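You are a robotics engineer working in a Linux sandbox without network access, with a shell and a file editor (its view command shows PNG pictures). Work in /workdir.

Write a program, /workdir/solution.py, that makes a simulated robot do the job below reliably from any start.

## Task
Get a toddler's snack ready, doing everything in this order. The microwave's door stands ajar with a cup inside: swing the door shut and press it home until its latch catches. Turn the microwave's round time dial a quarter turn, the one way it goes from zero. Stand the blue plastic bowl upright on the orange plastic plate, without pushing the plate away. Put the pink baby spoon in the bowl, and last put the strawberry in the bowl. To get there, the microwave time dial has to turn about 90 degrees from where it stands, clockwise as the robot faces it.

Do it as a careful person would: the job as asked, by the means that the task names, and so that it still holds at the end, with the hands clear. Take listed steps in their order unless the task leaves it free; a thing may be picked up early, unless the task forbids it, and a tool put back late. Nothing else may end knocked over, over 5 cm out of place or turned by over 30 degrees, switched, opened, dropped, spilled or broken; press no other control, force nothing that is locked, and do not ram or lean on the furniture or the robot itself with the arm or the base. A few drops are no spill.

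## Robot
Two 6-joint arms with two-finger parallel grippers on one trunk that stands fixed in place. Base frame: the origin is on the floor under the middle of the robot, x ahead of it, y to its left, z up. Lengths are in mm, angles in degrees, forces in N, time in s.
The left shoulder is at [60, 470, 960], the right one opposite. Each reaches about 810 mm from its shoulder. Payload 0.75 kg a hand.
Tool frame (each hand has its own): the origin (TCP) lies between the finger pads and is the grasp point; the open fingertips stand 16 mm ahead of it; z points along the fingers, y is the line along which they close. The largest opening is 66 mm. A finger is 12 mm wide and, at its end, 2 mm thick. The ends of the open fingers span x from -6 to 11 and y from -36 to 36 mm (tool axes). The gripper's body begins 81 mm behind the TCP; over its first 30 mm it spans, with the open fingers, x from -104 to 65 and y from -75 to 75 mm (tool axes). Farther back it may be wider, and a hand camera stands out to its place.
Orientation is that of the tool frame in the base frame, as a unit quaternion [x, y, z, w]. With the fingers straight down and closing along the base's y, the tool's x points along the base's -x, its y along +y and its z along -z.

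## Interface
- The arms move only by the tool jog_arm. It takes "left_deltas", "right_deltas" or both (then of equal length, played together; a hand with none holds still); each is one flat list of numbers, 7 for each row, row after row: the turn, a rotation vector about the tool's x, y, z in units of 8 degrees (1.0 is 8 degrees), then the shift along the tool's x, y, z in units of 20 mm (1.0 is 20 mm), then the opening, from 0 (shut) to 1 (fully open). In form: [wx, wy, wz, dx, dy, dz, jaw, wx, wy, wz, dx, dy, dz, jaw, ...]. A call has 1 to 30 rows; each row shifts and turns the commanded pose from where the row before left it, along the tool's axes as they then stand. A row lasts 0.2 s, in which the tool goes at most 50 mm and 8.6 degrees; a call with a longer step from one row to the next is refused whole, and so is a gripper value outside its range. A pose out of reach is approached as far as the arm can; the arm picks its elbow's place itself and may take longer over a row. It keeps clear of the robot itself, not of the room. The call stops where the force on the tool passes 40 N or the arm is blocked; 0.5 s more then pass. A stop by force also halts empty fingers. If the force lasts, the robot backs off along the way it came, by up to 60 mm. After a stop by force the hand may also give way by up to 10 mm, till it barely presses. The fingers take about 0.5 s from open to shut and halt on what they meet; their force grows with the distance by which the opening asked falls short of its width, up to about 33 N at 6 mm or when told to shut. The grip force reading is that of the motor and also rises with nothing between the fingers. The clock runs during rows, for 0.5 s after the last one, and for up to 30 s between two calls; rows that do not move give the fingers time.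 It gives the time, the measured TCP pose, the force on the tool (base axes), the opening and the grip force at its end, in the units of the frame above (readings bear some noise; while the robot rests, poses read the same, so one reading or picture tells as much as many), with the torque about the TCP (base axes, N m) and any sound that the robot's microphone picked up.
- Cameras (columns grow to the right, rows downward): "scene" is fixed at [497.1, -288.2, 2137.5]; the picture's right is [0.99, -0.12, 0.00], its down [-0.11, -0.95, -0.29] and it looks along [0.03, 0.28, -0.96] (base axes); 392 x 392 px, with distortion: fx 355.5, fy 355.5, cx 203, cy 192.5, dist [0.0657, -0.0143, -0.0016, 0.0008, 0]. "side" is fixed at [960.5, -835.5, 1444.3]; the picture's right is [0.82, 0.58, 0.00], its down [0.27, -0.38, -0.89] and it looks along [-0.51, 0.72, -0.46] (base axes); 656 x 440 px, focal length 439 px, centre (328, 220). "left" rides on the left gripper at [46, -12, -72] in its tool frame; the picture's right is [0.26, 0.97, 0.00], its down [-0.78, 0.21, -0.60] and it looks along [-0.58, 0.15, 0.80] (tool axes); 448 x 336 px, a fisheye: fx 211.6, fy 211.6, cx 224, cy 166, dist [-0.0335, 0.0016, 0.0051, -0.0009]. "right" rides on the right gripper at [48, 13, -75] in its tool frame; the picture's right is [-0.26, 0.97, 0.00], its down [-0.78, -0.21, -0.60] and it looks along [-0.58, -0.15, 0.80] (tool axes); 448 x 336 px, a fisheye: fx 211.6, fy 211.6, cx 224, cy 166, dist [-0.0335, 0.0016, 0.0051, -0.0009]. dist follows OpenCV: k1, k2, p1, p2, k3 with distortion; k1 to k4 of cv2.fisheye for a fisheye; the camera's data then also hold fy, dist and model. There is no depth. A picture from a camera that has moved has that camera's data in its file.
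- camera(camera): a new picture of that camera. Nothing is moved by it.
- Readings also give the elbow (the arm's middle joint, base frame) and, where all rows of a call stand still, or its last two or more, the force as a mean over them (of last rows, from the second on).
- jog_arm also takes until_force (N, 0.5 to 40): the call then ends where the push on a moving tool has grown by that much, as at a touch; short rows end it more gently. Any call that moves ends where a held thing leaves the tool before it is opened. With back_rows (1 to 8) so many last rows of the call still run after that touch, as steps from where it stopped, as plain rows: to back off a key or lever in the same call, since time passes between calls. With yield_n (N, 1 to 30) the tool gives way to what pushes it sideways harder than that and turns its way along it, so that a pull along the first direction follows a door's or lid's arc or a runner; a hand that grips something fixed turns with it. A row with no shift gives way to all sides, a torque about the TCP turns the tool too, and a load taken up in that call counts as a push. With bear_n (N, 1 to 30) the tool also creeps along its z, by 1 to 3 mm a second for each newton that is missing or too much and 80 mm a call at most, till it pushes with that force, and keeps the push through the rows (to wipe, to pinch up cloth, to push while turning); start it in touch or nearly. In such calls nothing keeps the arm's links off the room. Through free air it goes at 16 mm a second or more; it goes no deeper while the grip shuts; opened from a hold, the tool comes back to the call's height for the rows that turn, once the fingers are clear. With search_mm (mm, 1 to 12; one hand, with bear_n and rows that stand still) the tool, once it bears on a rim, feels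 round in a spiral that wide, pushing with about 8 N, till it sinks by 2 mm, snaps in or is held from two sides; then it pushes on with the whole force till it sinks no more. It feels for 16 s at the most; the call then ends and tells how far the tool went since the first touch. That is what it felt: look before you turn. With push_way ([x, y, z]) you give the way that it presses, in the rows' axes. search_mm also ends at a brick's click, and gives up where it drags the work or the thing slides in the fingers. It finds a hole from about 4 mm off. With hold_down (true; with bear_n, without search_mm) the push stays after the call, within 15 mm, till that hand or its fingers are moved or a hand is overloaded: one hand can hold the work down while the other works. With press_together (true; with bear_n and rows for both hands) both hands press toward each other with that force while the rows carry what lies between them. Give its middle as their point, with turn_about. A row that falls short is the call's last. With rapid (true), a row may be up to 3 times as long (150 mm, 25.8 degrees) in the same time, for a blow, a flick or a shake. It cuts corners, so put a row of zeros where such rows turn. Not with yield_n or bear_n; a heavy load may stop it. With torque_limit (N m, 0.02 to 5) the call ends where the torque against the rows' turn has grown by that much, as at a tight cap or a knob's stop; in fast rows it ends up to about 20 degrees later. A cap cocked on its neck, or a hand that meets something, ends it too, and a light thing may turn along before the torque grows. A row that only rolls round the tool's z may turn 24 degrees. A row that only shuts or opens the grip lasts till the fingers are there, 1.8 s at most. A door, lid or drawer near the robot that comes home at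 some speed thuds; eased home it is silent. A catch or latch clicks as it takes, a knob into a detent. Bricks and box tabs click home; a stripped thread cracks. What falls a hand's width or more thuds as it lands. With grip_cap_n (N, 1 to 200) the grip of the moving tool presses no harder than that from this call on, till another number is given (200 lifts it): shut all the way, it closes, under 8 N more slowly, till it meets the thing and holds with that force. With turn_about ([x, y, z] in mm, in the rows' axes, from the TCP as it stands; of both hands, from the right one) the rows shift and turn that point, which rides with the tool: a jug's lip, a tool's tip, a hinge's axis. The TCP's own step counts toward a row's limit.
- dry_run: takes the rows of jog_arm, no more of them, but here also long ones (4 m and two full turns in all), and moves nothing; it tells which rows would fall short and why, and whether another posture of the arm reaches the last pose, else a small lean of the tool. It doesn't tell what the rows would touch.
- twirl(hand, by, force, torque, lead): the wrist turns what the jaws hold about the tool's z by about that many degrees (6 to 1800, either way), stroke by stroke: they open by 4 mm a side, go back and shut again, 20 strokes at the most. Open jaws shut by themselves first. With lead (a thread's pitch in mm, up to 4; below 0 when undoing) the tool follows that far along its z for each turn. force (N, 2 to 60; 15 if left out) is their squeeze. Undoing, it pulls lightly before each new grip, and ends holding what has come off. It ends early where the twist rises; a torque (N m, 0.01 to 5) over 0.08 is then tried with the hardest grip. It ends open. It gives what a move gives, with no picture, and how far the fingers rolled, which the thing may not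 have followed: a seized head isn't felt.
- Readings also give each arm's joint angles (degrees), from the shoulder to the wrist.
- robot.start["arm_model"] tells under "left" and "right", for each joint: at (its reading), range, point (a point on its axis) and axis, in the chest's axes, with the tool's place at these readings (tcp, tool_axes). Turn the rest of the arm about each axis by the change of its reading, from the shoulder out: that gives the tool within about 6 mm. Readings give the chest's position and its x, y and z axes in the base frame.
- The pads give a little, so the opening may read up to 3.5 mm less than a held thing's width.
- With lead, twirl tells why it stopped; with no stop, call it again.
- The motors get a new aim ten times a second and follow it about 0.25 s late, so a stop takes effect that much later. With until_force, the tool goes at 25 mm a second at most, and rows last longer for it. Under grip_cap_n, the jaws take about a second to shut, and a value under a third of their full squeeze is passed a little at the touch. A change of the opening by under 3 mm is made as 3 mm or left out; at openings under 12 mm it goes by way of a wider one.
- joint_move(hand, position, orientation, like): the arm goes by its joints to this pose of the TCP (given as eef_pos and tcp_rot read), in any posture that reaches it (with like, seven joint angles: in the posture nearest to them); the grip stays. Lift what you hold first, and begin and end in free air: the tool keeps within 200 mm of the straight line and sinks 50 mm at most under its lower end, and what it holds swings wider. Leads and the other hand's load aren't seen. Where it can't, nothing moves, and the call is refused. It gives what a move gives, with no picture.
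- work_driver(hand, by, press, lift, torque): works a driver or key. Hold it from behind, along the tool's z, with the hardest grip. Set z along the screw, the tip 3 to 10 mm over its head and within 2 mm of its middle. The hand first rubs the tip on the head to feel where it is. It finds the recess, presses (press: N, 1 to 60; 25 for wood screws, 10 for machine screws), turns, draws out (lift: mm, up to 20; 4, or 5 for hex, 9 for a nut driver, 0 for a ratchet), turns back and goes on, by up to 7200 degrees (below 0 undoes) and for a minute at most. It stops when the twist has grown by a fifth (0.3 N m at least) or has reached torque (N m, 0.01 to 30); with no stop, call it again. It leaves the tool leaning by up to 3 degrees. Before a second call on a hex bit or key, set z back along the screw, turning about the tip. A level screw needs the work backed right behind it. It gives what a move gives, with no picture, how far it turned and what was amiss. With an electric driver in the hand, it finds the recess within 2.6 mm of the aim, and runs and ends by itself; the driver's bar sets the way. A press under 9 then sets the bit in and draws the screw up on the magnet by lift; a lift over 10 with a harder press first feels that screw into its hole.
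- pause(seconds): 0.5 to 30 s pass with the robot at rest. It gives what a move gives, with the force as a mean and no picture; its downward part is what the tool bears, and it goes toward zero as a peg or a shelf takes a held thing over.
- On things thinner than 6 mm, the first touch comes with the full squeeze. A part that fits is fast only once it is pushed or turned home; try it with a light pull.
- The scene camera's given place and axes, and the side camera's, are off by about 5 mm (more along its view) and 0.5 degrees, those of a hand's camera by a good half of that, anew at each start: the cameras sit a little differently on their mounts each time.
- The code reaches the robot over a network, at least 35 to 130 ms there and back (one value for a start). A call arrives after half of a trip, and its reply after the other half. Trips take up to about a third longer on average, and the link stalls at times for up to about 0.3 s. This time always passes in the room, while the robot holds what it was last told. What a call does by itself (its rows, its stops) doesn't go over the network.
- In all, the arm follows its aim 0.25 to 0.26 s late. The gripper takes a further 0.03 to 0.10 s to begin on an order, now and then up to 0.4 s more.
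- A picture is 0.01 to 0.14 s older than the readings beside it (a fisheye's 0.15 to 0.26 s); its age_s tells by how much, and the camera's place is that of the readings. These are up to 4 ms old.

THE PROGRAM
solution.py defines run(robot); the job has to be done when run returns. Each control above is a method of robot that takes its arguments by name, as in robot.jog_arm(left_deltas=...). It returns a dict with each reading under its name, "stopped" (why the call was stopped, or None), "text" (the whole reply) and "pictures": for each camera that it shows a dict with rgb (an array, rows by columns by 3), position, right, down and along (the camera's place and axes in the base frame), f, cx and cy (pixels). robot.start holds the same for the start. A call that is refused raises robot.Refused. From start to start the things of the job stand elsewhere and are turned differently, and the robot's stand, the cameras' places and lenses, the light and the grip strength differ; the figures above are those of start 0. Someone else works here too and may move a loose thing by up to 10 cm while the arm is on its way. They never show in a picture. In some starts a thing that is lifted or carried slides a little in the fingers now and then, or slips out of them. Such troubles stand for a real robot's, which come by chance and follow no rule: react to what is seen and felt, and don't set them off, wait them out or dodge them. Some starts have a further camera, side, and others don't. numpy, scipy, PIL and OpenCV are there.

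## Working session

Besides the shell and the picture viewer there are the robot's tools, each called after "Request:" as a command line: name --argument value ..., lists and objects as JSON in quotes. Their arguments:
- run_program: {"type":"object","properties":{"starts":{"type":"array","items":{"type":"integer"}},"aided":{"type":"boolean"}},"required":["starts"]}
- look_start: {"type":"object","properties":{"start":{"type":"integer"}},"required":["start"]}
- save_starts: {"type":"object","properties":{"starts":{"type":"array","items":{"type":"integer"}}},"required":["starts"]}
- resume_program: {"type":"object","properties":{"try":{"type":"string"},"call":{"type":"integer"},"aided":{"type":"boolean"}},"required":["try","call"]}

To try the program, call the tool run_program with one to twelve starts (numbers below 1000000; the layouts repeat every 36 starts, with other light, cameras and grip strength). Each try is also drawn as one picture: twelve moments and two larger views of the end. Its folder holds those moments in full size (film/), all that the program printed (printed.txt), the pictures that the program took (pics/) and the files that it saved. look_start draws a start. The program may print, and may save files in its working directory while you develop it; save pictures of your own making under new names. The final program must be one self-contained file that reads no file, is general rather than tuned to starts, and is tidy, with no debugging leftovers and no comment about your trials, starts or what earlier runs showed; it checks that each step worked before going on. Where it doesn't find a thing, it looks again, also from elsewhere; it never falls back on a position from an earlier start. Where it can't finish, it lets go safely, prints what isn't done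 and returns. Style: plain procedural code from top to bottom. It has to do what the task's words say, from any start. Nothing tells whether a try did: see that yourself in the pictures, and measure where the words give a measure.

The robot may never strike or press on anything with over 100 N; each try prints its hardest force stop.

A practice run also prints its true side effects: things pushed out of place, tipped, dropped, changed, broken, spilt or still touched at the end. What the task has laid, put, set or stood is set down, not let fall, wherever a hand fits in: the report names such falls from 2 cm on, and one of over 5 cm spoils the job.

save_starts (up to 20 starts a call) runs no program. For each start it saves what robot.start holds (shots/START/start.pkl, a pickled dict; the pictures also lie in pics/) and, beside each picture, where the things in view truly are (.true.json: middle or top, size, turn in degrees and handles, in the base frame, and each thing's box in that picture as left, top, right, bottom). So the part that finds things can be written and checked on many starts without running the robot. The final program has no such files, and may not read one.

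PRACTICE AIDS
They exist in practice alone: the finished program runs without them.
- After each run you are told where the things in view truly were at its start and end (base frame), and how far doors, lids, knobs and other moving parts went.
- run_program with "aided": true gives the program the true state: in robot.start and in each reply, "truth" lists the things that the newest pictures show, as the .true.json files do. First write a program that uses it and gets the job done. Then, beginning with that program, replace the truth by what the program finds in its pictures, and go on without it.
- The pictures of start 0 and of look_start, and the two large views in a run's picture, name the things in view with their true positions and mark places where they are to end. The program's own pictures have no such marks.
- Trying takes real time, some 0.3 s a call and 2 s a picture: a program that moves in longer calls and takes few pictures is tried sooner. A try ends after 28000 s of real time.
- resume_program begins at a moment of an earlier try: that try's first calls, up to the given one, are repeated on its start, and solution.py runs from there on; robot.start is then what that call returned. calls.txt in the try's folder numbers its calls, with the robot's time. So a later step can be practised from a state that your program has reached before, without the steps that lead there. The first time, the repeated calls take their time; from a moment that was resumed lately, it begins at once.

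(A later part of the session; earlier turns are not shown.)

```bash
    match = {}
    for radius in set(KEY_RADII):
        off = np.hypot(*np.mgrid[-15:16, -15:16]) - radius
        ring = np.exp(-off ** 2 / 2) - .5 * np.exp(-(off - 2.3) ** 2 / 2) - .5 * np.exp(-(off + 2.3) ** 2 / 2)
        match[radius] = cv2.filter2D(panel, -1, ring - ring.mean())
    return np.array([cv2.getRectSubPix(match[r], (2 * size + 1,) * 2, (70 - k[1], 125 - k[2])) for r, k in zip(KEY_RADII, KEYS)])


def best_shift(m):
    i, j = np.array(np.unravel_index(m[1:-1, 1:-1].argmax(), np.array(m.shape) - 2)) + 1
    y, z = [np.clip(.5 * (a - c) / min(a - 2 * b + c, -1e-6), -1, 1) for a, b, c in (m[i, j - 1:j + 2], m[i - 1:i + 2, j])]
    return np.array([0, len(m) // 2 - j - y, len(m) // 2 - i - z])


def find_panel(view):
    """The dial's foot and the hand's error of turn, from the lit display and the keys under it; or None."""
    red, green, blue = cv2.split(view['rgb'])
    lit = (np.minimum(green, blue) - 1.25 * red > 14) & (green > .65 * blue) & (blue > .9 * green)
    boxes = cv2.connectedComponentsWithStats(cv2.morphologyEx(lit.astype(np.uint8), cv2.MORPH_CLOSE, np.ones((7, 7))))[2][1:]
    best, x = 0, None
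    for box in boxes[np.argsort(-boxes[:, 4])[:3]]:
        ray = view['axes'] @ rays(view, box[:2] + (box[2:4] - 1) / 2)[0]
        if box[4] < 25 or ray[0] < .4:
            continue
        for distance in 110 * 1.03 ** np.arange(62):
            display = view['at'] + ray * distance / ray[0]
            ends = project(view, display + np.array([[0, 33, 0], [0, -33, 0]]))
            if not .55 < box[2] / np.linalg.norm(ends[0] - ends[1]) < 1.6:
                continue
            for roll in (-6, -3, 0, 3, 6):
                dial = view['pivot'] + rot(roll, 0, 0) @ (display - view['pivot']) - DISPLAY
                maps = key_maps(turned(view, rot(roll, 0, 0)), dial, 8).transpose(1, 2, 0)
                match = np.sqrt(np.clip(cv2.dilate(maps, np.ones((3, 3))), 0, 50)).mean(2)
                if match.max() > best:
                    best, x = match.max(), np.r_[dial + best_shift(match), roll, 0, 0]
    if x is None:
        return None
    for size in (6, 4, 3):
        guess = turned(view, rot(x[3:]))
        maps = key_maps(guess, x[:3], size)
        strength = maps.max((1, 2))
        rims = x[:3] + KEYS[:, None] + [[0, 9, 0], [0, -9, 0], [0, 0, 9], [0, 0, -9]]
        good = (strength > .4 * np.sort(strength)[-4]) & ~sample(guess, rims, view['hidden']).any(1)
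        if good.sum() < 4:
            return None
        seen = project(guess, x[:3] + KEYS + [best_shift(m) for m in maps])[good]
        fitted = least_squares(lambda x: np.r_[(project(turned(view, rot(x[3:])), x[:3] + KEYS[good]) - seen).ravel() / .3,
                                               x[3:] / 3], x, loss='soft_l1')
        x = fitted.x
    agree = np.hypot(*fitted.fun[:-3].reshape(-1, 2).T) < 2.7
    return (x[:3], rot(x[3:])) if agree.sum() >= 6 and KEYS[good][agree][:, 2].min() < 0 else None


def door_angle(view, dial):
    """How far the door stands open, from where its bright handle is seen; it counts as open if that isn't found."""
    z = np.arange(-70., 25, 3)
    handle = np.c_[-44.5 * (1 - ((z - 34) / 150) ** 2), 0 * z - 346, z]
    angles, match = np.arange(-2, 8, .1), []
    for angle in angles:
        middle = dial + HINGE + handle @ rot(0, 0, -angle).T
        across = unit(np.cross(middle - view['at'], UP))
        at = {k: sample(view, middle + k * across, view['shade']) for k in (-14, -12, -7, 0, 7, 12, 14)}
        edges = np.minimum(at[7] - at[12], .5) + np.minimum(at[-7] - at[-12], .5)
        match.append(np.mean(edges + .5 * (at[0] - np.maximum(at[14], at[-14]))))
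    return angles[np.argmax(match)] if max(match) > .5 else angles[-1]


def dial_angle(view, dial):
    """How far the dial is turned, from the white pointer on its bar."""
    along, across = np.meshgrid(np.linspace(9, 15, 5), [0, -1, 1, -3.5, 3.5])
    pointer = np.stack([0 * along - 21, across, along], -1)
    angles = np.arange(-20, 250)
    at = np.array([sample(view, dial + pointer @ rot(a, 0, 0).T, view['shade']).mean(1) for a in angles]).T
    return angles[np.argmax(at[0] - np.maximum(at[3], at[4]) + .5 * (at[1] + at[2] - at[3] - at[4]))]


# ---------------------------------------------------------------- seeing the things

def rings(*levels, x=0, squash=1):
    a = np.radians(np.arange(0, 360, 7.5))
    return np.vstack([np.c_[x + r * np.cos(a), squash * r * np.sin(a), z + 0 * a] for r, z in levels])


# The convex parts of each thing, from the middle of its foot; the spoon's head points along x.
SHAPE = {'plate': [rings((90, 21.5), (90, 17), (55, 0))],
         'bowl': [rings((60, 45.5), (57.5, 36), (49.5, 17), (26, 0))],
         'spoon': [rings((22.3, 8), (14, 0), x=47.7, squash=.63),
                   np.array([[x, side * y, z] for x, y in ((-70, 6.5), (-26, 6.3), (26, 4.4)) for side in (1, -1) for z in (0, 3.2)])],
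         'strawberry': [rings((11.7, 0), (15, 3.7), (14, 14), (9.2, 24), (2.6, 31.5))]}
# Hue, its tolerance, and the least saturation.
COLOUR = {'plate': (24, 10, .5), 'bowl': (221, 16, .35), 'spoon': (331, 20, .13), 'strawberry': (6, 14, .45)}
COVERED_BY = {'plate': ('bowl', 'spoon'), 'bowl': ('spoon', 'strawberry'), 'spoon': ('strawberry',), 'strawberry': ()}


def coloured(view, name):
    """The pixels that have a thing's colour, once the camera's cast is taken out."""
    rgb = view['rgb'] + 1
    grey = rgb[(rgb.min(2) > .7 * rgb.max(2)) & (rgb.min(2) > 25) & (rgb.max(2) < 235)]
    rgb /= np.median(grey / grey.mean(1)[:, None], axis=0)
    hue, saturation, value = cv2.split(cv2.cvtColor(cv2.GaussianBlur(rgb, (3, 3), .6), cv2.COLOR_RGB2HSV))
    middle, tolerance, least = COLOUR[name]
    own = saturation * ((abs((hue - middle + 180) % 360 - 180) < tolerance) & (saturation * value > 14))
    return ((own > least) & (own > .5 * cv2.dilate(own, np.ones((5, 5))))).astype(np.uint8)


def outside(view, parts, c, Q, directions):
    """By how many pixels these rays pass outside the outline of convex parts that stand at c with the axes Q."""
    w = unit((c - view['at']) @ view['axes'])
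    u = unit(np.cross(w, [0, 1, 0]))
    across = np.c_[u, np.cross(w, u)] * view['K'][0, 0]
    seen = directions @ across / np.maximum(directions @ w, .05)[:, None]
    gaps = []
    for part in parts:
        q = (part @ Q.T + c - view['at']) @ view['axes']
        q = q @ across / np.maximum(q @ w, 1)[:, None]
        q = q[cv2.convexHull(q.astype(np.float32), returnPoints=False)[:, 0]]
        normals = unit(np.roll(q, -1, 0) - q)[:, ::-1] * [1, -1]
        gaps.append((seen @ normals.T - (q * normals).sum(1)).max(1))
    return np.min(gaps, axis=0)


def fit_outline(view, name, own, edge, c, Q, loose):
    """Shifts and turns a thing, and tilts the camera, within about loose, till its outline lies on the edge's rays."""
    def gap(x, directions):
        return outside(turned(view, rot(x[4], x[5], 0)), SHAPE[name], c + x[:3], rot(0, 0, x[3]) @ Q, directions) + .4

    x, used = np.zeros(6), edge[own]
    for scale in (30, 20, 12, 8, 5, 3, 2, 1.5, 1, 1, 1):
        if scale == 5:
            used = edge[own | (abs(gap(x, edge)) < 8)]
        used = used[::1 + len(used) // 250]
        e = gap(x, used)
        J = np.array([gap(x + .05 * k, used) - e for k in np.eye(6)]).T / .05
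        weight = min(1, 60 / len(e)) / (scale ** 2 + e * e)
        doubt = np.linalg.inv(J.T * weight @ J + np.diag(loose ** -2.))
        step = doubt @ (J.T @ (weight * e) + x / loose ** 2)
        x -= step / max(1, abs(step).max() / 25)
    return c + x[:3], rot(0, 0, x[3]) @ Q, rot(x[4], x[5], 0), np.sqrt(doubt[0, 0] + doubt[1, 1])


def overlap(view, name, c, Q, mask, blob, hidden):
    """The share that a thing's outline and the pixels of its colour have in common."""
    pixels = project(view, np.vstack(SHAPE[name]) @ Q.T + c)
    low, high = np.clip([pixels.min(0) - 2, pixels.max(0) + 3], 0, mask.shape[::-1]).astype(int)
    step = 1 + max(high - low) // 120
    grid = np.mgrid[low[0]:high[0]:step, low[1]:high[1]:step].reshape(2, -1).T
    grid = grid[hidden[grid[:, 1], grid[:, 0]] == 0]
    if len(grid) < 12:
        return 0
    x, y = grid[outside(view, SHAPE[name], c, Q, rays(view, grid)) < 0].T
    return mask[y, x].sum() / max(len(x) + (blob > hidden).sum() / step ** 2 - blob[y, x].sum(), 1)


def locate(view, name, level, expected=None, held=False):
    """A thing's place and axes and the hand's error of turn, or None. It stands at about that level, unless it is held."""
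    close = view['fisheye']
    mask = cv2.morphologyEx(coloured(view, name), cv2.MORPH_CLOSE, np.ones((5, 5) if close else (3, 3)))
    hidden = view['hidden'].copy()
    for other in COVERED_BY[name]:
        hidden |= coloured(view, other)
    hidden[[0, -1]] = hidden[:, [0, -1]] = 1
    if close:
        y, x = np.indices(mask.shape)
        hidden[np.hypot(x - view['K'][0, 2], y - view['K'][1, 2]) > 1.03 * view['K'][0, 0]] = 1
    contours = cv2.findContours(mask, cv2.RETR_EXTERNAL, cv2.CHAIN_APPROX_NONE)[0]
    edge = np.vstack([np.zeros((0, 1, 2), int), *contours])[:, 0]
    edge = edge[cv2.dilate(hidden, np.ones((9, 9) if close else (3, 3)))[edge[:, 1], edge[:, 0]] == 0]
    labels = cv2.connectedComponents(cv2.dilate(mask, np.ones((7, 7) if close else (3, 3))))[1]
    owner = labels[edge[:, 1], edge[:, 0]]
    size = np.ptp(np.vstack(SHAPE[name]), axis=0)
    spin = 90 if name == 'spoon' else .01
    loose = np.array([15, 15, 15, spin, 12, 12] if held else [200, 200, 8, spin, 3, 3] if close else [200, 200, 2, spin, .01, .01])
    best, found = .55, None
    for label in np.argsort(-np.bincount(owner))[:8]:
        if (owner == label).sum() < 12:
            break
        blob = mask * (labels == label)
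        directions = rays(view, np.argwhere(blob)[::1 + int(blob.sum()) // 500, ::-1]) @ view['axes'].T
        ground = view['at'] + directions * (level + .6 * size[2] - view['at'][2]) / np.minimum(directions[:, 2:], -.02)
        middle = np.median(ground, axis=0)
        way = np.linalg.svd(ground - middle, full_matrices=False)[2][0]
        low, high = np.percentile((ground - middle) @ way, [1, 99])
        guesses = []
        if expected is not None and outside(view, SHAPE[name], *expected, directions @ view['axes']).min() < 0:
            guesses.append(expected)
        near = min(np.linalg.norm(middle - s) for s in SHOULDER.values()) < 950
        if near and not held and .4 < (high - low) / size[0] < 6:
            middle = (middle + way * (low + high) / 2 * (name == 'spoon')) * [1, 1, 0] + level * UP
            guesses += [(middle, rot(0, 0, heading(way) + turn)) for turn in ((0, 180) if name == 'spoon' else (0,))]
        for c, Q in guesses:
            c, Q, E, doubt = fit_outline(view, name, owner == label, rays(view, edge), np.r_[c[:2], level], Q, loose)
            score = overlap(turned(view, E), name, c, Q, mask, blob, hidden)
            if score > best and doubt < 20 and abs(c[2] - level) < 30 and (held or np.linalg.norm(rotvec(E)) < 11):
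                best, found = score, (c, Q, E)
    return found
E
cat > c_microwave.py <<'E'


# ---------------------------------------------------------------- the microwave

def find_microwave():
    """Looks along the counter for the microwave's panel, then measures it from nearer."""
    for y, z in ((150, 1135), (300, 1135), (0, 1135), (80, 1090), (220, 1180), (-80, 1100)):
        move('left', [365, y, z], leaning(72, 0))
        found = find_panel(snap('left'))
        if found:
            reach('left', found[0] + [-280, 10, 70], leaning(72, 0), within=8)
            state['dial'] = (find_panel(snap('left')) or found)[0]
            state['counter'] = state['dial'][2] - DIAL_HEIGHT
            return True
    return False


def dial_axes():
    """Tool axes that face the dial as squarely as the arm's reach allows."""
    for toward in range(0, -26, -2):
        R = leaning(80, toward)
        if np.linalg.norm(wrist('left', state['dial'] - [13, 0, 0], R)) < 562:
            break
    return R


def view_panel():
    """Measures the panel from close by. Gives that picture and the hand's error of turn, or None."""
    R = dial_axes()
    for offset in ([0, 0, -12], [-25, 0, -20], [-10, 15, 0], [-50, -15, -10]):
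        reach('left', state['dial'] - 95 * R[:, 2] + offset, R, within=3)
        if width('left') < OPEN - 3:
            set_jaw('left', OPEN, rows=1)
        view = snap('left')
        found = find_panel(view)
        if found and np.linalg.norm(found[0] - state['dial']) < 40:
            state['dial'] = found[0]
            return turned(view, found[1]), found[1]
    return None


def on_door(angle):
    """The pose of shut fingertips on the door's face, near its handle, with the door open by that angle."""
    return state['dial'] + HINGE + rot(0, 0, -angle) @ [-4, -290, 75], leaning(64, -min(.6 * angle, 30))


def press_door(firmly):
    """Pushes on the door till it clicks or the force stops the hand; firmly, it then adds short, growing pushes."""
    state['clicked'] = False
    home, R = on_door(0)
    while not state['clicked'] and pose('left')[0][0] < home[0] + 15:
        if not move('left', [pose('left')[0][0] + 3, home[1], home[2]], R, step=1.6):
            break
    stalled, R = pose('left')
    for length in (3, 4, 5, 6, 7, 8, 9.5, 11, 12.5) if firmly else ():
        if state['clicked'] or pose('left')[0][0] > stalled[0] + 7:
            break
        jog('left', [[0, 0, 0, *R.T @ [length / 20, 0, 0], 0], [0] * 7])
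        force = re.search(r'at (\d+) N', state['reading']['stopped'] or '')
        if force and int(force[1]) > 68:
            break


def shut_door():
    """Swings the door to and presses it home, more firmly if the latch hasn't caught."""
    move('left', state['dial'] + [-290, 180, 85], leaning(64, -20), 0)
    angles = (48, 36, 24, 14, 8)
    for attempt in range(4):
        move('left', *on_door(angles[0]), 0)
        for angle in angles[1:]:
            move('left', *on_door(angle), step=8)
        move('left', *on_door(4.5), step=4)
        press_door(firmly=attempt > 0)
        move('left', on_door(0)[0] - [50, 0, 0], step=10)
        move('left', state['dial'] + [-130, 100, 60], leaning(70, -5))
        seen = view_panel()
        angle = door_angle(seen[0], state['dial']) if seen else 8
        if angle < 1.3 or state['clicked'] and angle < 2:
            return True
        move('left', state['dial'] + [-130, 100, 60], leaning(70, -5), 0)
        angles = (14, 8)
    return False


def turn_dial():
    """Pinches the dial's bar and turns it clockwise till its pointer is seen a quarter turn from zero."""
    for attempt in range(5):
        seen = view_panel()
        if not seen:
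            return False
        angle = dial_angle(seen[0], state['dial'])
        if abs(angle - 90) < 7 or attempt == 4:
            return abs(angle - 90) < 15
        square = seen[1].T @ dial_axes()
        R = square @ rot(0, 0, angle)
        bar = state['dial'] - [13.5, 0, 0]
        reach('left', bar - 40 * R[:, 2], R, 26)
        reach('left', bar - 18 * R[:, 2], R, step=8, within=1)
        creep('left', bar, R, step=4)
        set_jaw('left', 0, grip_cap_n=12)
        if 5 < width('left') < 22:
            move('left', bar, square @ rot(0, 0, 90), turn=4)
        set_jaw('left', 30)
        creep('left', bar - 25 * R[:, 2], step=4)
        move('left', bar - 60 * R[:, 2])
E
cat > d_things.py <<'E'


# ---------------------------------------------------------------- planning a pick and a place

GOAL = {'bowl': 'plate', 'spoon': 'bowl', 'strawberry': 'bowl'}
JAW = {'bowl': 30, 'spoon': 32, 'strawberry': 52}           # the opening to come at a thing with
RELEASE = {'bowl': 26, 'spoon': 24, 'strawberry': 42}       # the opening to let go of it with
GRIP = {'bowl': 200, 'spoon': 200, 'strawberry': 3.5}
HELD_WIDTH = {'spoon': (4, 24), 'strawberry': (18, 38)}
FLOOR = {'plate': 7, 'bowl': 5}                             # the height of the inside bottom
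WALL = 22                                                   # the lean of the bowl's wall under its rim
TURNS = np.arange(0, 360, 15)
# The heights of the round things' tops at distances from their middles, with some room round their sides.
PROFILE = {'plate': ([50, 84, 96, 98], [7, 22, 22, -99]), 'bowl': ([21, 43, 52, 66, 68], [5, 19, 46, 46, -99]),
           'strawberry': ([22, 24], [33, -99])}


def holds(name):
    """The ways to hold a thing: a cost, and the fingertips' place and the tool's axes in the thing's frame."""
    ways = []
    if name == 'bowl':
        wall = leaning(WALL, 0)
        for slant in (0, 15, 30, 42):
            for side in (90, -90):
                G = wall @ rot(0, 0, side) @ rot(0, -slant, 0)
                ways.append((slant / 25, [-58.5, 0, 46] + 10 * wall[:, 2] + 10 / np.cos(np.radians(slant)) * G[:, 2], G))
    if name == 'spoon':
        for along in (-50, -20, 8):
            for toward in (0, 180):
                for tilt in (0, 15, 30, 40, 48):
                    ways.append(((tilt / 40) ** 2 + (8 - along) / 150, [along, 0, 5.3 * np.sin(np.radians(tilt))], leaning(tilt, toward)))
    if name == 'strawberry':
        for tilt in (15, 25, 35, 45, 52):
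            ways.append((abs(tilt - 30) / 30, [6 * np.sin(np.radians(tilt)), 0, 5 + tilt / 14], leaning(tilt, 0)))
    return [np.array(column, float) for column in zip(*ways)]


def leeway(name):
    """Turns of the tool from a hold, with their costs, that the thing follows as the fingers shut on it."""
    if name == 'bowl':
        return [(tilt / 8, rot(0, -tilt, 0)) for tilt in (0, 7, 14)]
    if name == 'spoon':
        return [((skew / 9) ** 2, rot(0, 0, skew)) for skew in (0, 12, -12, 24, -24, 36, -36)]
    return [(0, np.eye(3))]


def goal_poses(name):
    """The poses in which a thing may be let go on its goal: cost, place and axes."""
    poses = []
    for turn in TURNS:
        T = rot(0, 0, turn)
        if name == 'bowl':
            for tilt in (0, 7, 14):
                Q = T @ rot(0, -tilt, 0)
                poses += [((tilt / 9) ** 2 + (off / 9) ** 2, T @ [-26 - off, 0, 0] + Q @ [26, 0, 0], Q) for off in (0, 7, 14)]
        if name == 'spoon':
            for slope in (24, 18, 12, 6):
                Q = T @ rot(0, slope, 0)
                over_rim = 70 - (101 - slope / 2) / np.cos(np.radians(slope))
                poses.append((((24 - slope) / 12) ** 2, T @ [-59, 0, 45] - Q @ [over_rim, 0, 0], Q))
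        if name == 'strawberry':
            for tilt in (-12, 0, 12):
                for x, y in ((0, 0), (-12, 0), (12, 0), (0, 14), (0, -14), (-22, 0), (22, 0)):
                    poses += [(abs(tilt) / 12 + z / 5, T @ [x, y, z], T @ rot(0, -tilt, 0)) for z in (8, 13, 18, 23)]
    cost, c, Q = [np.array(column, float) for column in zip(*poses)]
    c += place[GOAL[name]][0] + FLOOR[GOAL[name]] * UP
    if name == 'strawberry':
        cost += np.maximum(surface(c, 'strawberry') - c[:, 2], 0)
    return cost, c, Q


def counter_poses(name):
    """Poses in which a thing may be set down on the way: between the things, where there is sure to be counter."""
    corners = np.array(state['first places'])
    weights = np.random.default_rng(0).dirichlet(np.full(len(corners), .6), 400)
    spots = np.unique((weights @ corners / 40).round() * 40, axis=0) * [1, 1, 0] + state['counter'] * UP
    c, Q = np.repeat(spots, len(TURNS), axis=0), np.array([rot(0, 0, turn) for turn in TURNS] * len(spots))
    outline = np.vstack(SHAPE[name])[::4]
    outline = np.vstack([outline, outline + 25 * unit(outline * [1, 1, 0]), [[0, 0, 0]]])
    blocked = (surface(c[:, None] + outline @ Q.transpose(0, 2, 1), name) > state['counter'] + 4).any(1)
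    return np.maximum(corners[:, 0].min() + 60 - c[:, 0], 0) / 15 + np.where(blocked, np.inf, 0), c, Q


def surface(points, without):
    """The height of what lies under points: counter, microwave, and all things but one."""
    by_microwave = (points[..., 0] > state['dial'][0] - 45) & (points[..., 1] > state['dial'][1] - 65)
    top = state['counter'] + 400 * by_microwave
    for name, (c, Q) in place.items():
        offset = points - c
        if name == 'spoon' != without:
            x, y = np.moveaxis(offset @ rot(0, 0, heading(Q[:, 0]))[:, :2], -1, 0)
            over = (abs(x) < 76) & (abs(y) < np.where(x > 22, 18, 12))
            top = np.maximum(top, over * (c[2] + x * Q[2, 0] + 6))
        elif name != without:
            top = np.maximum(top, c[2] + np.interp(np.hypot(offset[..., 0], offset[..., 1]), *PROFILE[name]))
    return top


def gripper(opening):
    """Points on the fingers and on the body, from the fingertips, in the tool's axes."""
    edges = [[(9.5, 1, 16), (13, 14, -9), (18, 37, -45)], [(-1, 1, 16), (-15, 4, -24), (-29, 30, -64)], [(9.5, 1, 16), (13, 2, -9), (18, 2, -45)]]
    finger = np.vstack([np.linspace(a, b, 4, endpoint=False) for e in edges for a, b in zip(e, e[1:])] + [(18, 37, -45)]) + [0, opening / 2, 0]
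    body = [(x, y, -81) for x, y in ((65, 0), (65, 25), (45, 50), (25, 75), (-40, 75), (-104, 40))]
    half = np.vstack([finger, body])
    return np.vstack([half, half * [1, -1, 1]]) - TIP


def pose_cost(hand, name, p, R, opening):
    """How ill each of these tool poses suits the arm: its reach, its joints' ranges, and room for the gripper."""
    shape = p.shape[:-1]
    p, R = p.reshape(-1, 3), R.reshape(-1, 3, 3)
    w = wrist(hand, p, R)
    length = np.linalg.norm(w, axis=1)
    rise, bend = arm_angles(hand, p, R)
    forearm = Rotation.from_euler('ZY', np.c_[heading(w), bend - rise], degrees=True)
    roll, pitch, spin = (forearm.inv() * Rotation.from_matrix(R @ rot(0, -90, 0))).as_euler('XYX', degrees=True).T
    cost = (np.maximum(length - 545, 0) / 20) ** 2 + (roll / 60) ** 2 + (spin / 160) ** 4
    cost[(length > 588) | (rise < 13) | (pitch < 10) | (pitch > 118) | (abs(roll) > 140) | (abs(spin) > 165)] = np.inf
    possible = np.isfinite(cost)
    points = gripper(opening)
    there = p[possible, None] + points @ R[possible].transpose(0, 2, 1)
    lacking = (surface(there, name) - there[..., 2] - .12 * points[:, 2]).max(1, initial=0)
    cost[possible] += np.where(lacking > 9, np.inf, (np.maximum(lacking - 2, 0) / 2) ** 2)
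    return cost.reshape(shape)


def hold_costs(hand, name, hold, poses, opening, turn=np.eye(3)):
    """For each hold and each pose of the thing: the cost, the fingertips' place and the tool's axes."""
    cost, c, Q = poses
    p = c + np.einsum('nij,hj->hni', Q, hold[1])
    R = Q @ turn @ hold[2][:, None]
    return cost + pose_cost(hand, name, p, R, opening), p, R


def onward_costs(name):
    """The poses on the counter, each costed by the best way from there to the goal, in one or two more carries."""
    hold, (own, c, Q) = holds(name), counter_poses(name)
    direct = np.array([hold_costs(h, name, hold, goal_poses(name), RELEASE[name])[0].min(1) for h in HANDS])
    there = np.array([hold_costs(h, name, hold, (own, c, Q), JAW[name])[0] for h in HANDS])
    rest = direct
    for _ in range(2):
        onward = 5 + (there + (hold[0] + rest)[..., None]).min((0, 1))
        if name != 'spoon':
            onward = np.repeat(onward.reshape(-1, len(TURNS)).min(1), len(TURNS))
        rest = np.minimum(direct, (there + onward).min(2))
    return own + onward, c, Q


def plan_place(hand, name, hold, relay):
    """For each hold: the least cost, the tool's pose and the thing's pose at letting go, and whether that is the goal."""
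    goal = goal_poses(name)
    poses = [np.concatenate(pair) for pair in zip(goal, relay)]
    cost, p, R = hold_costs(hand, name, hold, poses, RELEASE[name])
    return [(cost[h, n], (p[h, n], R[h, n]), (poses[1][n], poses[2][n]), n < len(goal[0])) for h, n in enumerate(cost.argmin(1))]


def plan_pick(name):
    """The best hand, hold and tool pose to take a thing with, or None."""
    c, Q = place[name]
    Q = np.array([Q] if name == 'spoon' else [rot(0, 0, turn) for turn in TURNS])
    hold, relay = holds(name), onward_costs(name)
    best, plan = np.inf, None
    for hand in HANDS:
        rest = hold[0] + [way[0] for way in plan_place(hand, name, hold, relay)]
        for extra, turn in leeway(name):
            cost, p, R = hold_costs(hand, name, hold, (extra, c, Q), JAW[name], turn)
            cost += rest[:, None]
            h, n = np.unravel_index(cost.argmin(), cost.shape)
            if cost[h, n] < best:
                best, plan = cost[h, n], (hand, (hold[1][h], hold[2][h]), p[h, n], R[h, n])
    return plan


# ---------------------------------------------------------------- finding, picking and placing

def level_of(name):
    on_plate = name == 'bowl' and 'plate' in place and name in place and np.hypot(*(place[name][0] - place['plate'][0])[:2]) < 60
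    return state['counter'] + FLOOR['plate'] * on_plate


def look(camera, name):
    """Measures a thing anew. Gives the hand's error of turn, or None if the thing isn't seen."""
    found = locate(snap(camera), name, level_of(name), place.get(name))
    if not found:
        return None
    place[name] = found[:2]
    return found[2] if name in FLOOR else np.eye(3)


def search(name):
    """Finds a thing with the fixed cameras, or else by looking over the counter with each hand."""
    for hand in HANDS:
        park(hand)
    for camera in state['fixed cameras']:
        if look(camera, name) is not None:
            return True
    for hand, headings in (('right', (5, 35, -20)), ('left', (-30, -50))):
        for toward in headings:
            travel(hand, SHOULDER[hand] + rot(0, 0, toward) @ [410, 0, 170], leaning(20, toward), OPEN)
            if look(hand, name) is not None:
                return True
        park(hand)
    return False


def change(before, after):
    """How far a thing has gone between two looks, and the turn that it has made."""
    return np.hypot(*(after[0] - before[0])[:2]), after[1] @ before[1].T


def approach(name):
    """Brings open fingers near a thing in stages, looking at each; it plans anew where the thing has been moved.

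    Gives the hand, the hold and the tool's pose for the grip, or None."""
    for _ in range(4):
        plan = plan_pick(name)
        if not plan:
            return None
        hand, hold, p, R = plan
        park(HANDS[hand == 'left'])
        E = np.eye(3)
        for back, above, allowed in ((70, 60, 40), (50, 25, 20), (38, 8, 10)):
            if above == 60:
                travel(hand, p - back * R[:, 2] + above * UP, R, OPEN)
            else:
                reach(hand, p - back * R[:, 2] + above * UP, E.T @ R, step=15, within=3)
            before = place[name]
            E = look(hand, name)
            if E is None:
                return None
            distance, turn = change(before, place[name])
            turn = turn if name == 'spoon' else np.eye(3)
            p, R = place[name][0] + turn @ (p - before[0]), turn @ R
            if distance > allowed or abs(rotvec(turn)[2]) > 15:
                break
        else:
            return hand, hold, p, E.T @ R
    return None


def still_held(hand, name, hold):
    """The hold that the hand now has on a thing, or None if it has lost it. The bowl's thin wall can't be felt, so it is looked at."""
    if name != 'bowl':
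        return hold if HELD_WIDTH[name][0] < width(hand) < HELD_WIDTH[name][1] else None
    p, R = pose(hand)
    Q = R @ hold[1].T
    c = p - Q @ hold[0]
    found = locate(snap(hand), name, c[2], (c, Q), held=True)
    if not found:
        return None
    c, Q, E = found
    g, G = Q.T @ (p - c), Q.T @ E @ R
    square = rot(0, 0, 180 - heading(g) + heading(hold[0]) - 180)
    return (square @ g, square @ G) if 40 < np.hypot(*g[:2]) < 68 and 15 < g[2] < 52 else None


def let_go(hand, name):
    """Opens the fingers slowly and draws them back along their length."""
    set_jaw(hand, RELEASE[name], rows=6, grip_cap_n=200)
    p, R = pose(hand)
    creep(hand, p - 24 * R[:, 2] + 4 * UP)
    move(hand, p - 50 * R[:, 2] + 25 * UP, R, step=15)


def pick(name):
    """Grips a thing and lifts it a little. Gives the hand and its hold, or None."""
    plan = approach(name)
    if not plan:
        return None
    hand, hold, p, R = plan
    reach(hand, p - 30 * R[:, 2] + 3 * UP, R, JAW[name], step=10)
    creep(hand, p + (5 * UP if name == 'spoon' else 0), R)
    if name == 'spoon':
        touch_down(hand, 25)
    set_jaw(hand, 0, grip_cap_n=GRIP[name])
    if name == 'bowl' or still_held(hand, name, hold):
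        reach(hand, pose(hand)[0] + 32 * UP, step=10, within=6)
        hold = still_held(hand, name, hold)
        if hold:
            return hand, hold
    let_go(hand, name)
    return None


def carry(hand, name, hold, p, R):
    """Takes a held thing to a pose, keeping it as low as what lies on the way allows."""
    outline = (np.vstack(SHAPE[name]) - hold[0]) @ hold[1]
    points = np.vstack([outline, gripper(width(hand))])
    a, b = lean_and_spin(hand, *pose(hand)), lean_and_spin(hand, p, R)
    path = np.linspace(a, b, 13)
    axes = [rot(c[3:6]) @ rot(0, 0, c[6]) @ DOWN for c in path]
    there = np.array([c[:3] + points @ C.T for c, C in zip(path, axes)])
    lift = np.clip((surface(there, name) + 20 - there[..., 2]).max(1), 0, 90)
    for i in (0, 3, 6, 9, 12):
        by = lift[max(i - 3, 0):i + 4].max()
        if (i or by > 3) and not move(hand, path[i, :3] + by * UP, axes[i], step=20, turn=5):
            return False
    return reach(hand, p, R, step=12, within=4)


def put(hand, name, hold):
    """Carries a held thing to its goal, or to a spot from which the goal can be reached, and sets it down there."""
    goal, E = GOAL[name], np.eye(3)
    hover = {'bowl': 38, 'spoon': 55, 'strawberry': 60}[name] * UP
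    relay, way, steady = onward_costs(name), None, False
    for attempt in range(7):
        if way is None:
            way = plan_place(hand, name, [None, hold[0][None], hold[1][None]], relay)[0]
            p, R = way[1]
            thing = way[2]
        if not np.isfinite(way[0]):
            break
        carry(hand, name, hold, p + (hover if way[3] else 25 * UP), E.T @ R)
        now = still_held(hand, name, hold)
        if not now:
            let_go(hand, name)
            return
        slid = np.linalg.norm(now[0] - hold[0]) > 6 or np.linalg.norm(rotvec(now[1] @ hold[1].T)) > 6
        hold, before = now, place[goal]
        if way[3]:
            seen = look(hand, goal)
            if seen is None:
                look('scene', goal)
                way = None
                continue
            E = seen
        shift = place[goal][0] - before[0]
        p, thing = p + shift, (thing[0] + shift, thing[1])
        if slid or np.hypot(*shift[:2]) > 25:
            way = None
        elif np.linalg.norm(shift) < 5:
            steady = True
            break
    if not steady:
        p, R = pose(hand)
        p, thing = p - max(p[2] - surface(p, name) - hold[0][2], 0) * UP, None
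    move(hand, p + 16 * UP, E.T @ R, step=8)
    creep(hand, p + (4 * UP if name == 'bowl' or not way[3] else 0), E.T @ R)
    if name == 'bowl' or not way[3]:
        touch_down(hand, 14)
    let_go(hand, name)
    if thing:
        place[name] = thing if name == 'spoon' else (thing[0], np.eye(3))


def inside_bowl(view, name):
    """Whether enough of a thing shows within the bowl's rim."""
    c = place['bowl'][0]
    pixels = np.argwhere(coloured(view, name))[:, ::-1]
    if len(pixels) == 0:
        return False
    count = (outside(view, [rings((56, 45.5))], c, np.eye(3), rays(view, pixels)) < 0).sum()
    return count * (np.linalg.norm(c - view['at']) / view['K'][0, 0]) ** 2 > {'spoon': 500, 'strawberry': 250}[name]


def is_done(name):
    """Looks from above whether a thing is on its goal."""
    for hand in HANDS:
        park(hand)
    for camera in state['fixed cameras']:
        view = snap(camera)
        bowl = locate(view, 'bowl', level_of('bowl'), place['bowl'])
        plate = locate(view, 'plate', level_of('plate'), place['plate'])
        if bowl and plate:
            place.update(bowl=bowl[:2], plate=plate[:2])
            return np.hypot(*(bowl[0] - plate[0])[:2]) < 22 if name == 'bowl' else inside_bowl(view, name)
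    return False


def serve(name):
    """Brings a thing to its goal, in as many carries as it takes."""
    for _ in range(8):
        if not search(name):
            return False
        held = pick(name)
        if held:
            put(held[0], name, held[1])
            if is_done(name):
                return True
    return False


def find_things():
    found = all(search(name) for name in SHAPE)
    state['first places'] = [c for c, Q in place.values()]
    return found


def run(robot):
    place.clear()
    state.update(robot=robot, reading=robot.start, clicked=False, counter=0, mount={},
                 jaw={hand: OPEN for hand in HANDS}, lag={hand: np.zeros(2) for hand in HANDS})
    state['fixed cameras'] = [camera for camera in ('scene', 'side') if camera in robot.start['pictures']]
    for hand in HANDS:
        state['mount'][hand] = find_mount(hand, as_view(robot.start['pictures'][hand]))
    park('right')

    steps = [('shut the microwave door', lambda: find_microwave() and shut_door()),
             ('turn the time dial', turn_dial),
             ('stand the bowl on the plate', lambda: find_things() and serve('bowl')),
             ('put the spoon in the bowl', lambda: serve('spoon')),
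             ('put the strawberry in the bowl', lambda: serve('strawberry'))]
    while steps and steps[0][1]():
        steps.pop(0)

    for hand in HANDS:
        park(hand)
    print('Not done: ' + '; '.join(words for words, step in steps) + '.' if steps else 'The snack is ready.')
E
cat > z_dev.py <<'E'


# ================= development hooks
import pickle as _pk, time as _tm, traceback as _tb, sys as _sys
np.set_printoptions(precision=1, suppress=True, linewidth=220)
_D = dict(calls=0, views=[], truth={})
def _log(*a):
    with open('log.txt', 'a') as f: f.write(' '.join(str(x) for x in a) + '\n')
_N = {'plastic bowl': 'bowl', 'plastic plate': 'plate', 'baby spoon': 'spoon', 'strawberry': 'strawberry', 'microwave door': 'door', 'microwave time dial': 'dial'}
def _tr(name):
    t = _D['truth'].get(name)
    return '' if not t else f"T{name}={t['now']}" if 'now' in t else f"T{name}={t['centre']} yaw {t['yaw']} tilt {t.get('tilt')} z{t.get('foot_top_z')}"
class _R:
    def __init__(s, r): s.r = r; s.start = r.start
    def __getattr__(s, k):
        def f(**kw):
            r = getattr(s.r, k)(**kw); _D['calls'] += 1
            for t in r.get('truth', []):
                if t['name'] in _N and 'centre' in t: _D['truth'][_N[t['name']]] = t
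            h = [l for l in r['text'].split('\n') if l.startswith('heard')]
            if h or r.get('stopped'): _log('   !!', _D['calls'], k, h, (r.get('stopped') or '')[:170])
            return r
        return f
def _wrap(name, before=None, after=None):
    g = globals(); f = g[name]
    def w(*a, **k):
        if before: before(*a, **k)
        t = _tm.process_time(); r = f(*a, **k); _D['dt'] = round(_tm.process_time() - t, 1)
        if after: after(r, *a, **k)
        return r
    g[name] = w
def _mv(r, hand, p, R=None, *a, **k):
    q, Q = pose(hand); s = state['reading']
    _log('      .', _D['calls'], _sys._getframe(2).f_code.co_name, hand[0], q, 'err', q - np.array(p), 'F', s[hand + '_contact_force'], 'w', s[hand + '_width'], 'J', [round(x) for x in s[hand + '_joint angles']], 'd', round(np.linalg.norm(wrist(hand, q, Q))))
_wrap('move', after=_mv)
_wrap('set_jaw', after=lambda r, h, o, **k: _log('   jaw', _D['calls'], o, 'w', width(h), 'grip', state['reading'][h + '_grip_force']))
def _loc(r, view, name, level, expected=None, held=False):
    _D['views'].append((dict(view, rgb=view['rgb'].astype(np.uint8), shade=None), name, level, expected, held, _D['truth'].get(name), r, _D['calls']))
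    _log('   locate', _D['calls'], name, 'hand' if view['fisheye'] else 'fixed', 'held' * held, r and (r[0], round(float(heading(r[1][:, 0]))), rotvec(r[2])), _tr(name), _D['dt'])
_wrap('locate', after=_loc)
_wrap('find_panel', after=lambda r, v: _log('   panel', _D['calls'], r and (r[0], rotvec(r[1])), _D['dt']))
_wrap('door_angle', after=lambda r, *a: _log('   door', round(r, 1), _tr('door')))
_wrap('dial_angle', after=lambda r, *a: _log('   dial', r, _tr('dial')))
_wrap('press_door', after=lambda r, firmly: _log('   pressed', firmly, state['clicked'], pose('left')[0] - on_door(0)[0], _tr('door')))
def _ax(R): return f'tilt {np.degrees(np.arccos(-R[2, 2])):.0f} toward {heading(R[:, 2]):.0f}'
_wrap('plan_pick', after=lambda r, n: _log('  plan_pick', n, r and (r[0], r[1][0], _ax(r[1][1]), r[2], _ax(r[3]), round(np.linalg.norm(wrist(r[0], r[2], r[3])))), _D['dt']))
_wrap('plan_place', after=lambda r, h, n, *a: len(r) == 1 and _log('  plan_place', n, round(r[0][0], 1), r[0][1][0], _ax(r[0][1][1]), 'thing', r[0][2][0], rotvec(r[0][2][1]), 'goal' if r[0][3] else 'relay', round(np.linalg.norm(wrist(h, *r[0][1])))))
_wrap('still_held', after=lambda r, h, n, hold: _log('   held', n, width(h), r and (r[0], rotvec(r[1] @ hold[1].T)), _tr(n)))
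_wrap('let_go', before=lambda h, n: _log('   before release', _D['calls'], _tr(n), _tr(GOAL[n])), after=lambda r, h, n: _log('   after release', _D['calls'], _tr(n), _tr(GOAL[n])))
for _n in ('shut_door', 'turn_dial', 'serve', 'is_done', 'pick', 'inside_bowl'):
    _wrap(_n, after=lambda r, *a, _n=_n: _log('#', _n, [x for x in a if isinstance(x, str)], bool(r), 'call', _D['calls'], 't', state['reading']['time_s']))
_run = run
def run(robot):
    try: _run(_R(robot))
    except Exception:
        _log(_tb.format_exc()); raise
    finally:
        _pk.dump(_D['views'], open('views.pkl', 'wb'))
E
cat > ../build.sh <<'E'
#!/bin/sh
cd /workdir/src; cat a_motion.py b_vision.py c_microwave.py d_things.py > ../clean.py
if [ "$1" = final ]; then cp ../clean.py ../solution.py; else cat ../clean.py z_dev.py $1 > ../solution.py; fi
E
chmod +x ../build.sh; ../build.sh; cd ..
cat > p1.py <<'E'
import pickle,json,glob,os,time,sys
import numpy as np
from clean import *
np.set_printoptions(precision=0,suppress=True,linewidth=200)
N={'plastic bowl':'bowl','plastic plate':'plate','baby spoon':'spoon','strawberry':'strawberry'}
def ax(R): return f't{np.degrees(np.arccos(-R[2, 2])):.0f}/{heading(R[:, 2]):.0f}'
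def layout(n):
    T={}
    for f in glob.glob(f'shots/{n}/pics/*.true.json'):
        for t in json.load(open(f))['things']:
            if 'centre' in t: T[t['name']]=t
    place.clear(); state.update(counter=915,dial=np.array(T['microwave time dial']['centre'])+[7,0,0])
    for k,v in N.items(): place[v]=(np.array([*T[k]['centre'][:2],915.]),rot(0,0,T[k]['yaw']+90))
    state['first places']=[c for c,Q in place.values()]
def simulate():
    out=''
    for name in('bowl','spoon','strawberry'):
        out+=' | '
        for k in range(4):
            pl=plan_pick(name)
            if not pl: out+='NONE'; break
            hand,hold,p,R=pl
            w=plan_place(hand,name,[None,hold[0][None],hold[1][None]],onward_costs(name))[0]
            out+=f"{hand[0]} x{hold[0][0]:.0f} {ax(hold[1])} {ax(R)} d{np.linalg.norm(wrist(hand,p,R)):.0f}>{ax(w[1][1])} d{np.linalg.norm(wrist(hand,*w[1])):.0f} "+(f'c{w[0]:.1f}' if w[3] else f'RELAY{w[2][0][:2]} ')
            place[name]=w[2] if name=='spoon' else (w[2][0],np.eye(3))
            if w[3]: break
    return out
if __name__=='__main__':
  for n in [int(a) for a in sys.argv[1:]] or sorted(int(x) for x in os.listdir('shots')):
    if not os.path.exists(f'shots/{n}/start.pkl'): continue
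    layout(n); t=time.time(); print(n,simulate(),round(time.time()-t,1))
E
python p1.py
```

```text
0  | r x-51 t46/67 t46/37 d560>t53/57 d586 c11.4 | NONE | l x4 t45/0 t45/-30 d453>t45/-30 d549 c2.8 1.0
1  | r x-51 t37/-57 t37/3 d552>t37/18 d550 c0.2 | r x8 t30/180 t30/-68 d567>t54/30 d552 c0.2 | l x4 t45/0 t45/-30 d499>t57/-45 d586 c12.0 1.1
2  | r x-51 t46/-67 t46/23 d554>t53/33 d584 c11.0 | NONE | l x4 t45/0 t45/-30 d453>t45/-30 d550 c2.8 0.9
3  | r x-51 t46/67 t46/37 d426>t46/52 d546 c0.0 | r x-50 t48/0 t48/52 d533>t30/45 d556 c0.5 | l x3 t35/0 t35/-30 d466>t35/-45 d560 c4.5 1.3
4  | r x-51 t46/-67 t46/23 d407>t53/33 d580 c5.9 | r x-50 t48/0 t48/76 d450>t42/45 d579 c5.2 | l x4 t45/0 t45/-30 d453>t57/-45 d498 c10.9 0.9
5  | r x-51 t46/-67 t46/23 d403>t46/38 d548 c0.0 | r x8 t48/180 t48/-50 d575>t60/45 d550 c1.1 | l x4 t45/0 t45/-30 d432>t45/-45 d541 c4.6 1.2
6  | r x-51 t22/0 t22/0 d529>t22/15 d543 c0.1 | r x8 t15/180 t15/-54 d493>t39/30 d551 c0.1 | l x4 t45/0 t45/-30 d432>t45/-45 d528 RELAY[560.  40.] r x5 t52/0 t52/30 d568>t52/30 d475 c4.7 1.8
7  | r x-51 t22/0 t22/45 d423>t29/45 d544 c0.7 | r x8 t30/180 t30/-15 d542>t54/45 d543 c0.0 | l x3 t35/0 t35/-30 d493>t47/-45 d562 c6.4 1.2
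8  | r x-51 t46/-67 t46/38 d455>t49/43 d550 c0.7 | r x8 t40/180 t40/41 d497>t64/45 d560 c0.6 | l x3 t35/0 t35/-15 d424>t23/-45 d556 c3.2 1.2
9  | l x-51 t46/-67 t53/-57 d557>t46/-37 d496 c0.0 | r x8 t0/180 tnan/-12 d550>t0/120 d562 RELAY[ 560. -280.] r x-50 t48/0 t48/-60 d552>t42/45 d577 c4.8 | l x4 t45/0 t45/-15 d390>t57/-45 d462 c11.3 1.2
10  | r x-51 t46/-67 t46/23 d410>t46/38 d551 c0.1 | r x-50 t48/0 t48/-28 d448>t30/45 d560 c0.8 | l x3 t35/0 t35/-30 d466>t35/-45 d551 c4.1 1.0
11  | r x-51 t22/0 t29/30 d549>t22/30 d537 RELAY[560. -80.] l x-51 t46/-67 t53/-57 d559>t46/-37 d496 c0.0 | r x-50 t48/0 t48/67 d423>t48/0 d564 RELAY[560.   0.] l x-50 t48/0 t48/0 d564>t24/-30 d530 c0.0 | l x4 t45/0 t45/-15 d390>t45/-60 d546 c5.1 1.6
12  | r x-51 t22/0 t22/30 d441>t22/45 d547 c0.1 | r x8 t30/180 t30/39 d505>t54/30 d514 c0.1 | r x5 t52/0 t52/30 d587>t52/30 d489 c4.8 1.0
13  | r x-51 t46/-67 t53/18 d554>t49/28 d569 c2.2 | r x-50 t48/0 t48/-15 d389>t42/45 d553 c2.4 | l x4 t45/0 t45/-30 d453>t57/-45 d495 c10.7 1.1
14  | r x-51 t46/-67 t46/23 d430>t46/38 d550 c0.1 | r x8 t40/180 t40/53 d490>t64/45 d544 c0.0 | l x3 t35/0 t35/-30 d466>t35/-45 d544 c4.0 0.9
15  | r x-51 t22/0 t22/15 d388>t22/45 d536 c0.1 | r x8 t15/180 t15/76 d497>t39/30 d547 c0.0 | r x5 t52/0 t52/45 d539>t52/30 d472 c4.6 1.4
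16  | r x-51 t46/67 t46/22 d469>t46/52 d548 c0.0 | r x8 t40/180 t40/-7 d494>t58/45 d557 c0.6 | l x3 t35/0 t35/-30 d466>t35/-45 d549 c4.0 0.9
18  | r x-51 t46/-67 t46/23 d524>t46/38 d545 c0.0 | r x-50 t48/0 t48/38 d424>t30/45 d553 c0.4 | l x4 t45/0 t45/-30 d432>t45/-45 d535 c4.6 1.3
19  | r x-51 t22/0 t22/30 d538>t22/45 d504 c0.1 | r x8 t15/180 t15/-112 d546>t39/30 d518 c0.0 | r x4 t45/0 t45/30 d567>t33/30 d498 c4.6 1.5
20  | r x-51 t22/0 t22/-15 d535>t22/15 d495 c0.1 | r x8 t15/180 t15/133 d505>t39/30 d508 c0.0 | r x5 t52/0 t52/45 d539>t52/30 d433 c4.8 1.6
21  | r x-51 t46/67 t46/37 d485>t49/62 d574 c2.7 | r x-50 t48/0 t48/-11 d327>t42/45 d557 c2.6 | l x4 t45/0 t45/-15 d390>t57/-45 d433 c11.4 1.1
22  | r x-51 t46/67 t46/37 d552>t53/57 d576 c5.2 | r x-50 t48/0 t48/-50 d515>t42/45 d575 c4.5 | l x4 t45/0 t45/-15 d390>t57/-45 d503 c10.8 1.1
23  | r x-51 t46/67 t46/37 d430>t49/62 d549 c0.8 | r x-50 t48/0 t48/-11 d438>t36/45 d554 c1.2 | l x4 t45/0 t45/-30 d432>t45/-45 d524 c4.6 1.1
24  | r x-51 t46/67 t46/22 d397>t49/47 d553 c0.8 | r x-50 t48/0 t48/23 d348>t36/45 d551 c1.1 | l x4 t45/0 t45/-30 d432>t45/-45 d532 c4.6 0.9
25  | r x-51 t46/-67 t46/38 d500>t53/33 d584 c11.0 | r x-50 t48/0 t48/-69 d495>t42/45 d584 c6.0 | l x4 t45/0 t45/-15 d390>t57/-45 d471 c11.1 1.2
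26  | r x-51 t22/0 t22/15 d542>t22/45 d558 c0.5 | r x8 t30/180 t30/-96 d485>t54/45 d526 c0.0 | l x3 t35/0 t35/-30 d466>t35/-45 d553 c4.1 1.7
27  | r x-51 t46/67 t46/22 d529>t46/52 d556 c0.3 | r x8 t40/180 t40/-5 d433>t64/45 d550 c0.1 | l x3 t35/0 t35/-30 d466>t35/-45 d560 c4.5 1.1
28  | r x-51 t22/0 t22/45 d522>t29/45 d562 c1.4 | r x8 t30/180 t30/-56 d502>t54/45 d561 c0.7 | l x4 t45/0 t45/-30 d432>t45/-45 d533 c4.6 0.9
29  | r x-51 t46/67 t46/37 d540>t53/57 d585 c6.9 | NONE | l x4 t45/0 t45/-30 d453>t45/-30 d547 c2.7 0.7
30  | r x-51 t22/0 t22/30 d432>t29/45 d533 c0.7 | r x8 t30/180 t30/-19 d519>t54/30 d530 c0.1 | r x5 t52/0 t52/45 d576>t52/30 d504 c4.7 1.0
32  | l x-51 t46/-67 t46/-67 d543>t46/-37 d477 c0.0 | r x8 t0/180 t0/26 d533>t0/-75 d543 RELAY[ 520. -240.] r x-50 t48/0 t48/105 d526>t42/45 d574 c4.4 | l x4 t45/0 t45/-15 d390>t57/-45 d442 c11.5 1.7
33  | r x-51 t46/67 t46/37 d433>t53/57 d569 c4.2 | r x-50 t48/0 t48/98 d569>t42/45 d568 c3.5 | l x4 t45/0 t45/-15 d390>t57/-45 d441 c11.4 1.0
34  | NONE | r x-50 t48/0 t48/-43 d548>t30/30 d558 c0.7 | NONE 0.7
35  | r x-51 t46/-67 t46/23 d455>t46/38 d543 c0.0 | r x-50 t40/0 t40/31 d378>t28/45 d560 c1.6 | l x3 t35/0 t35/-30 d466>t35/-45 d531 c4.6 1.0/workdir/p1.py:6: RuntimeWarning: invalid value encountered in arccos
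  def ax(R): return f't{np.degrees(np.arccos(-R[2, 2])):.0f}/{heading(R[:, 2]):.0f}'
```

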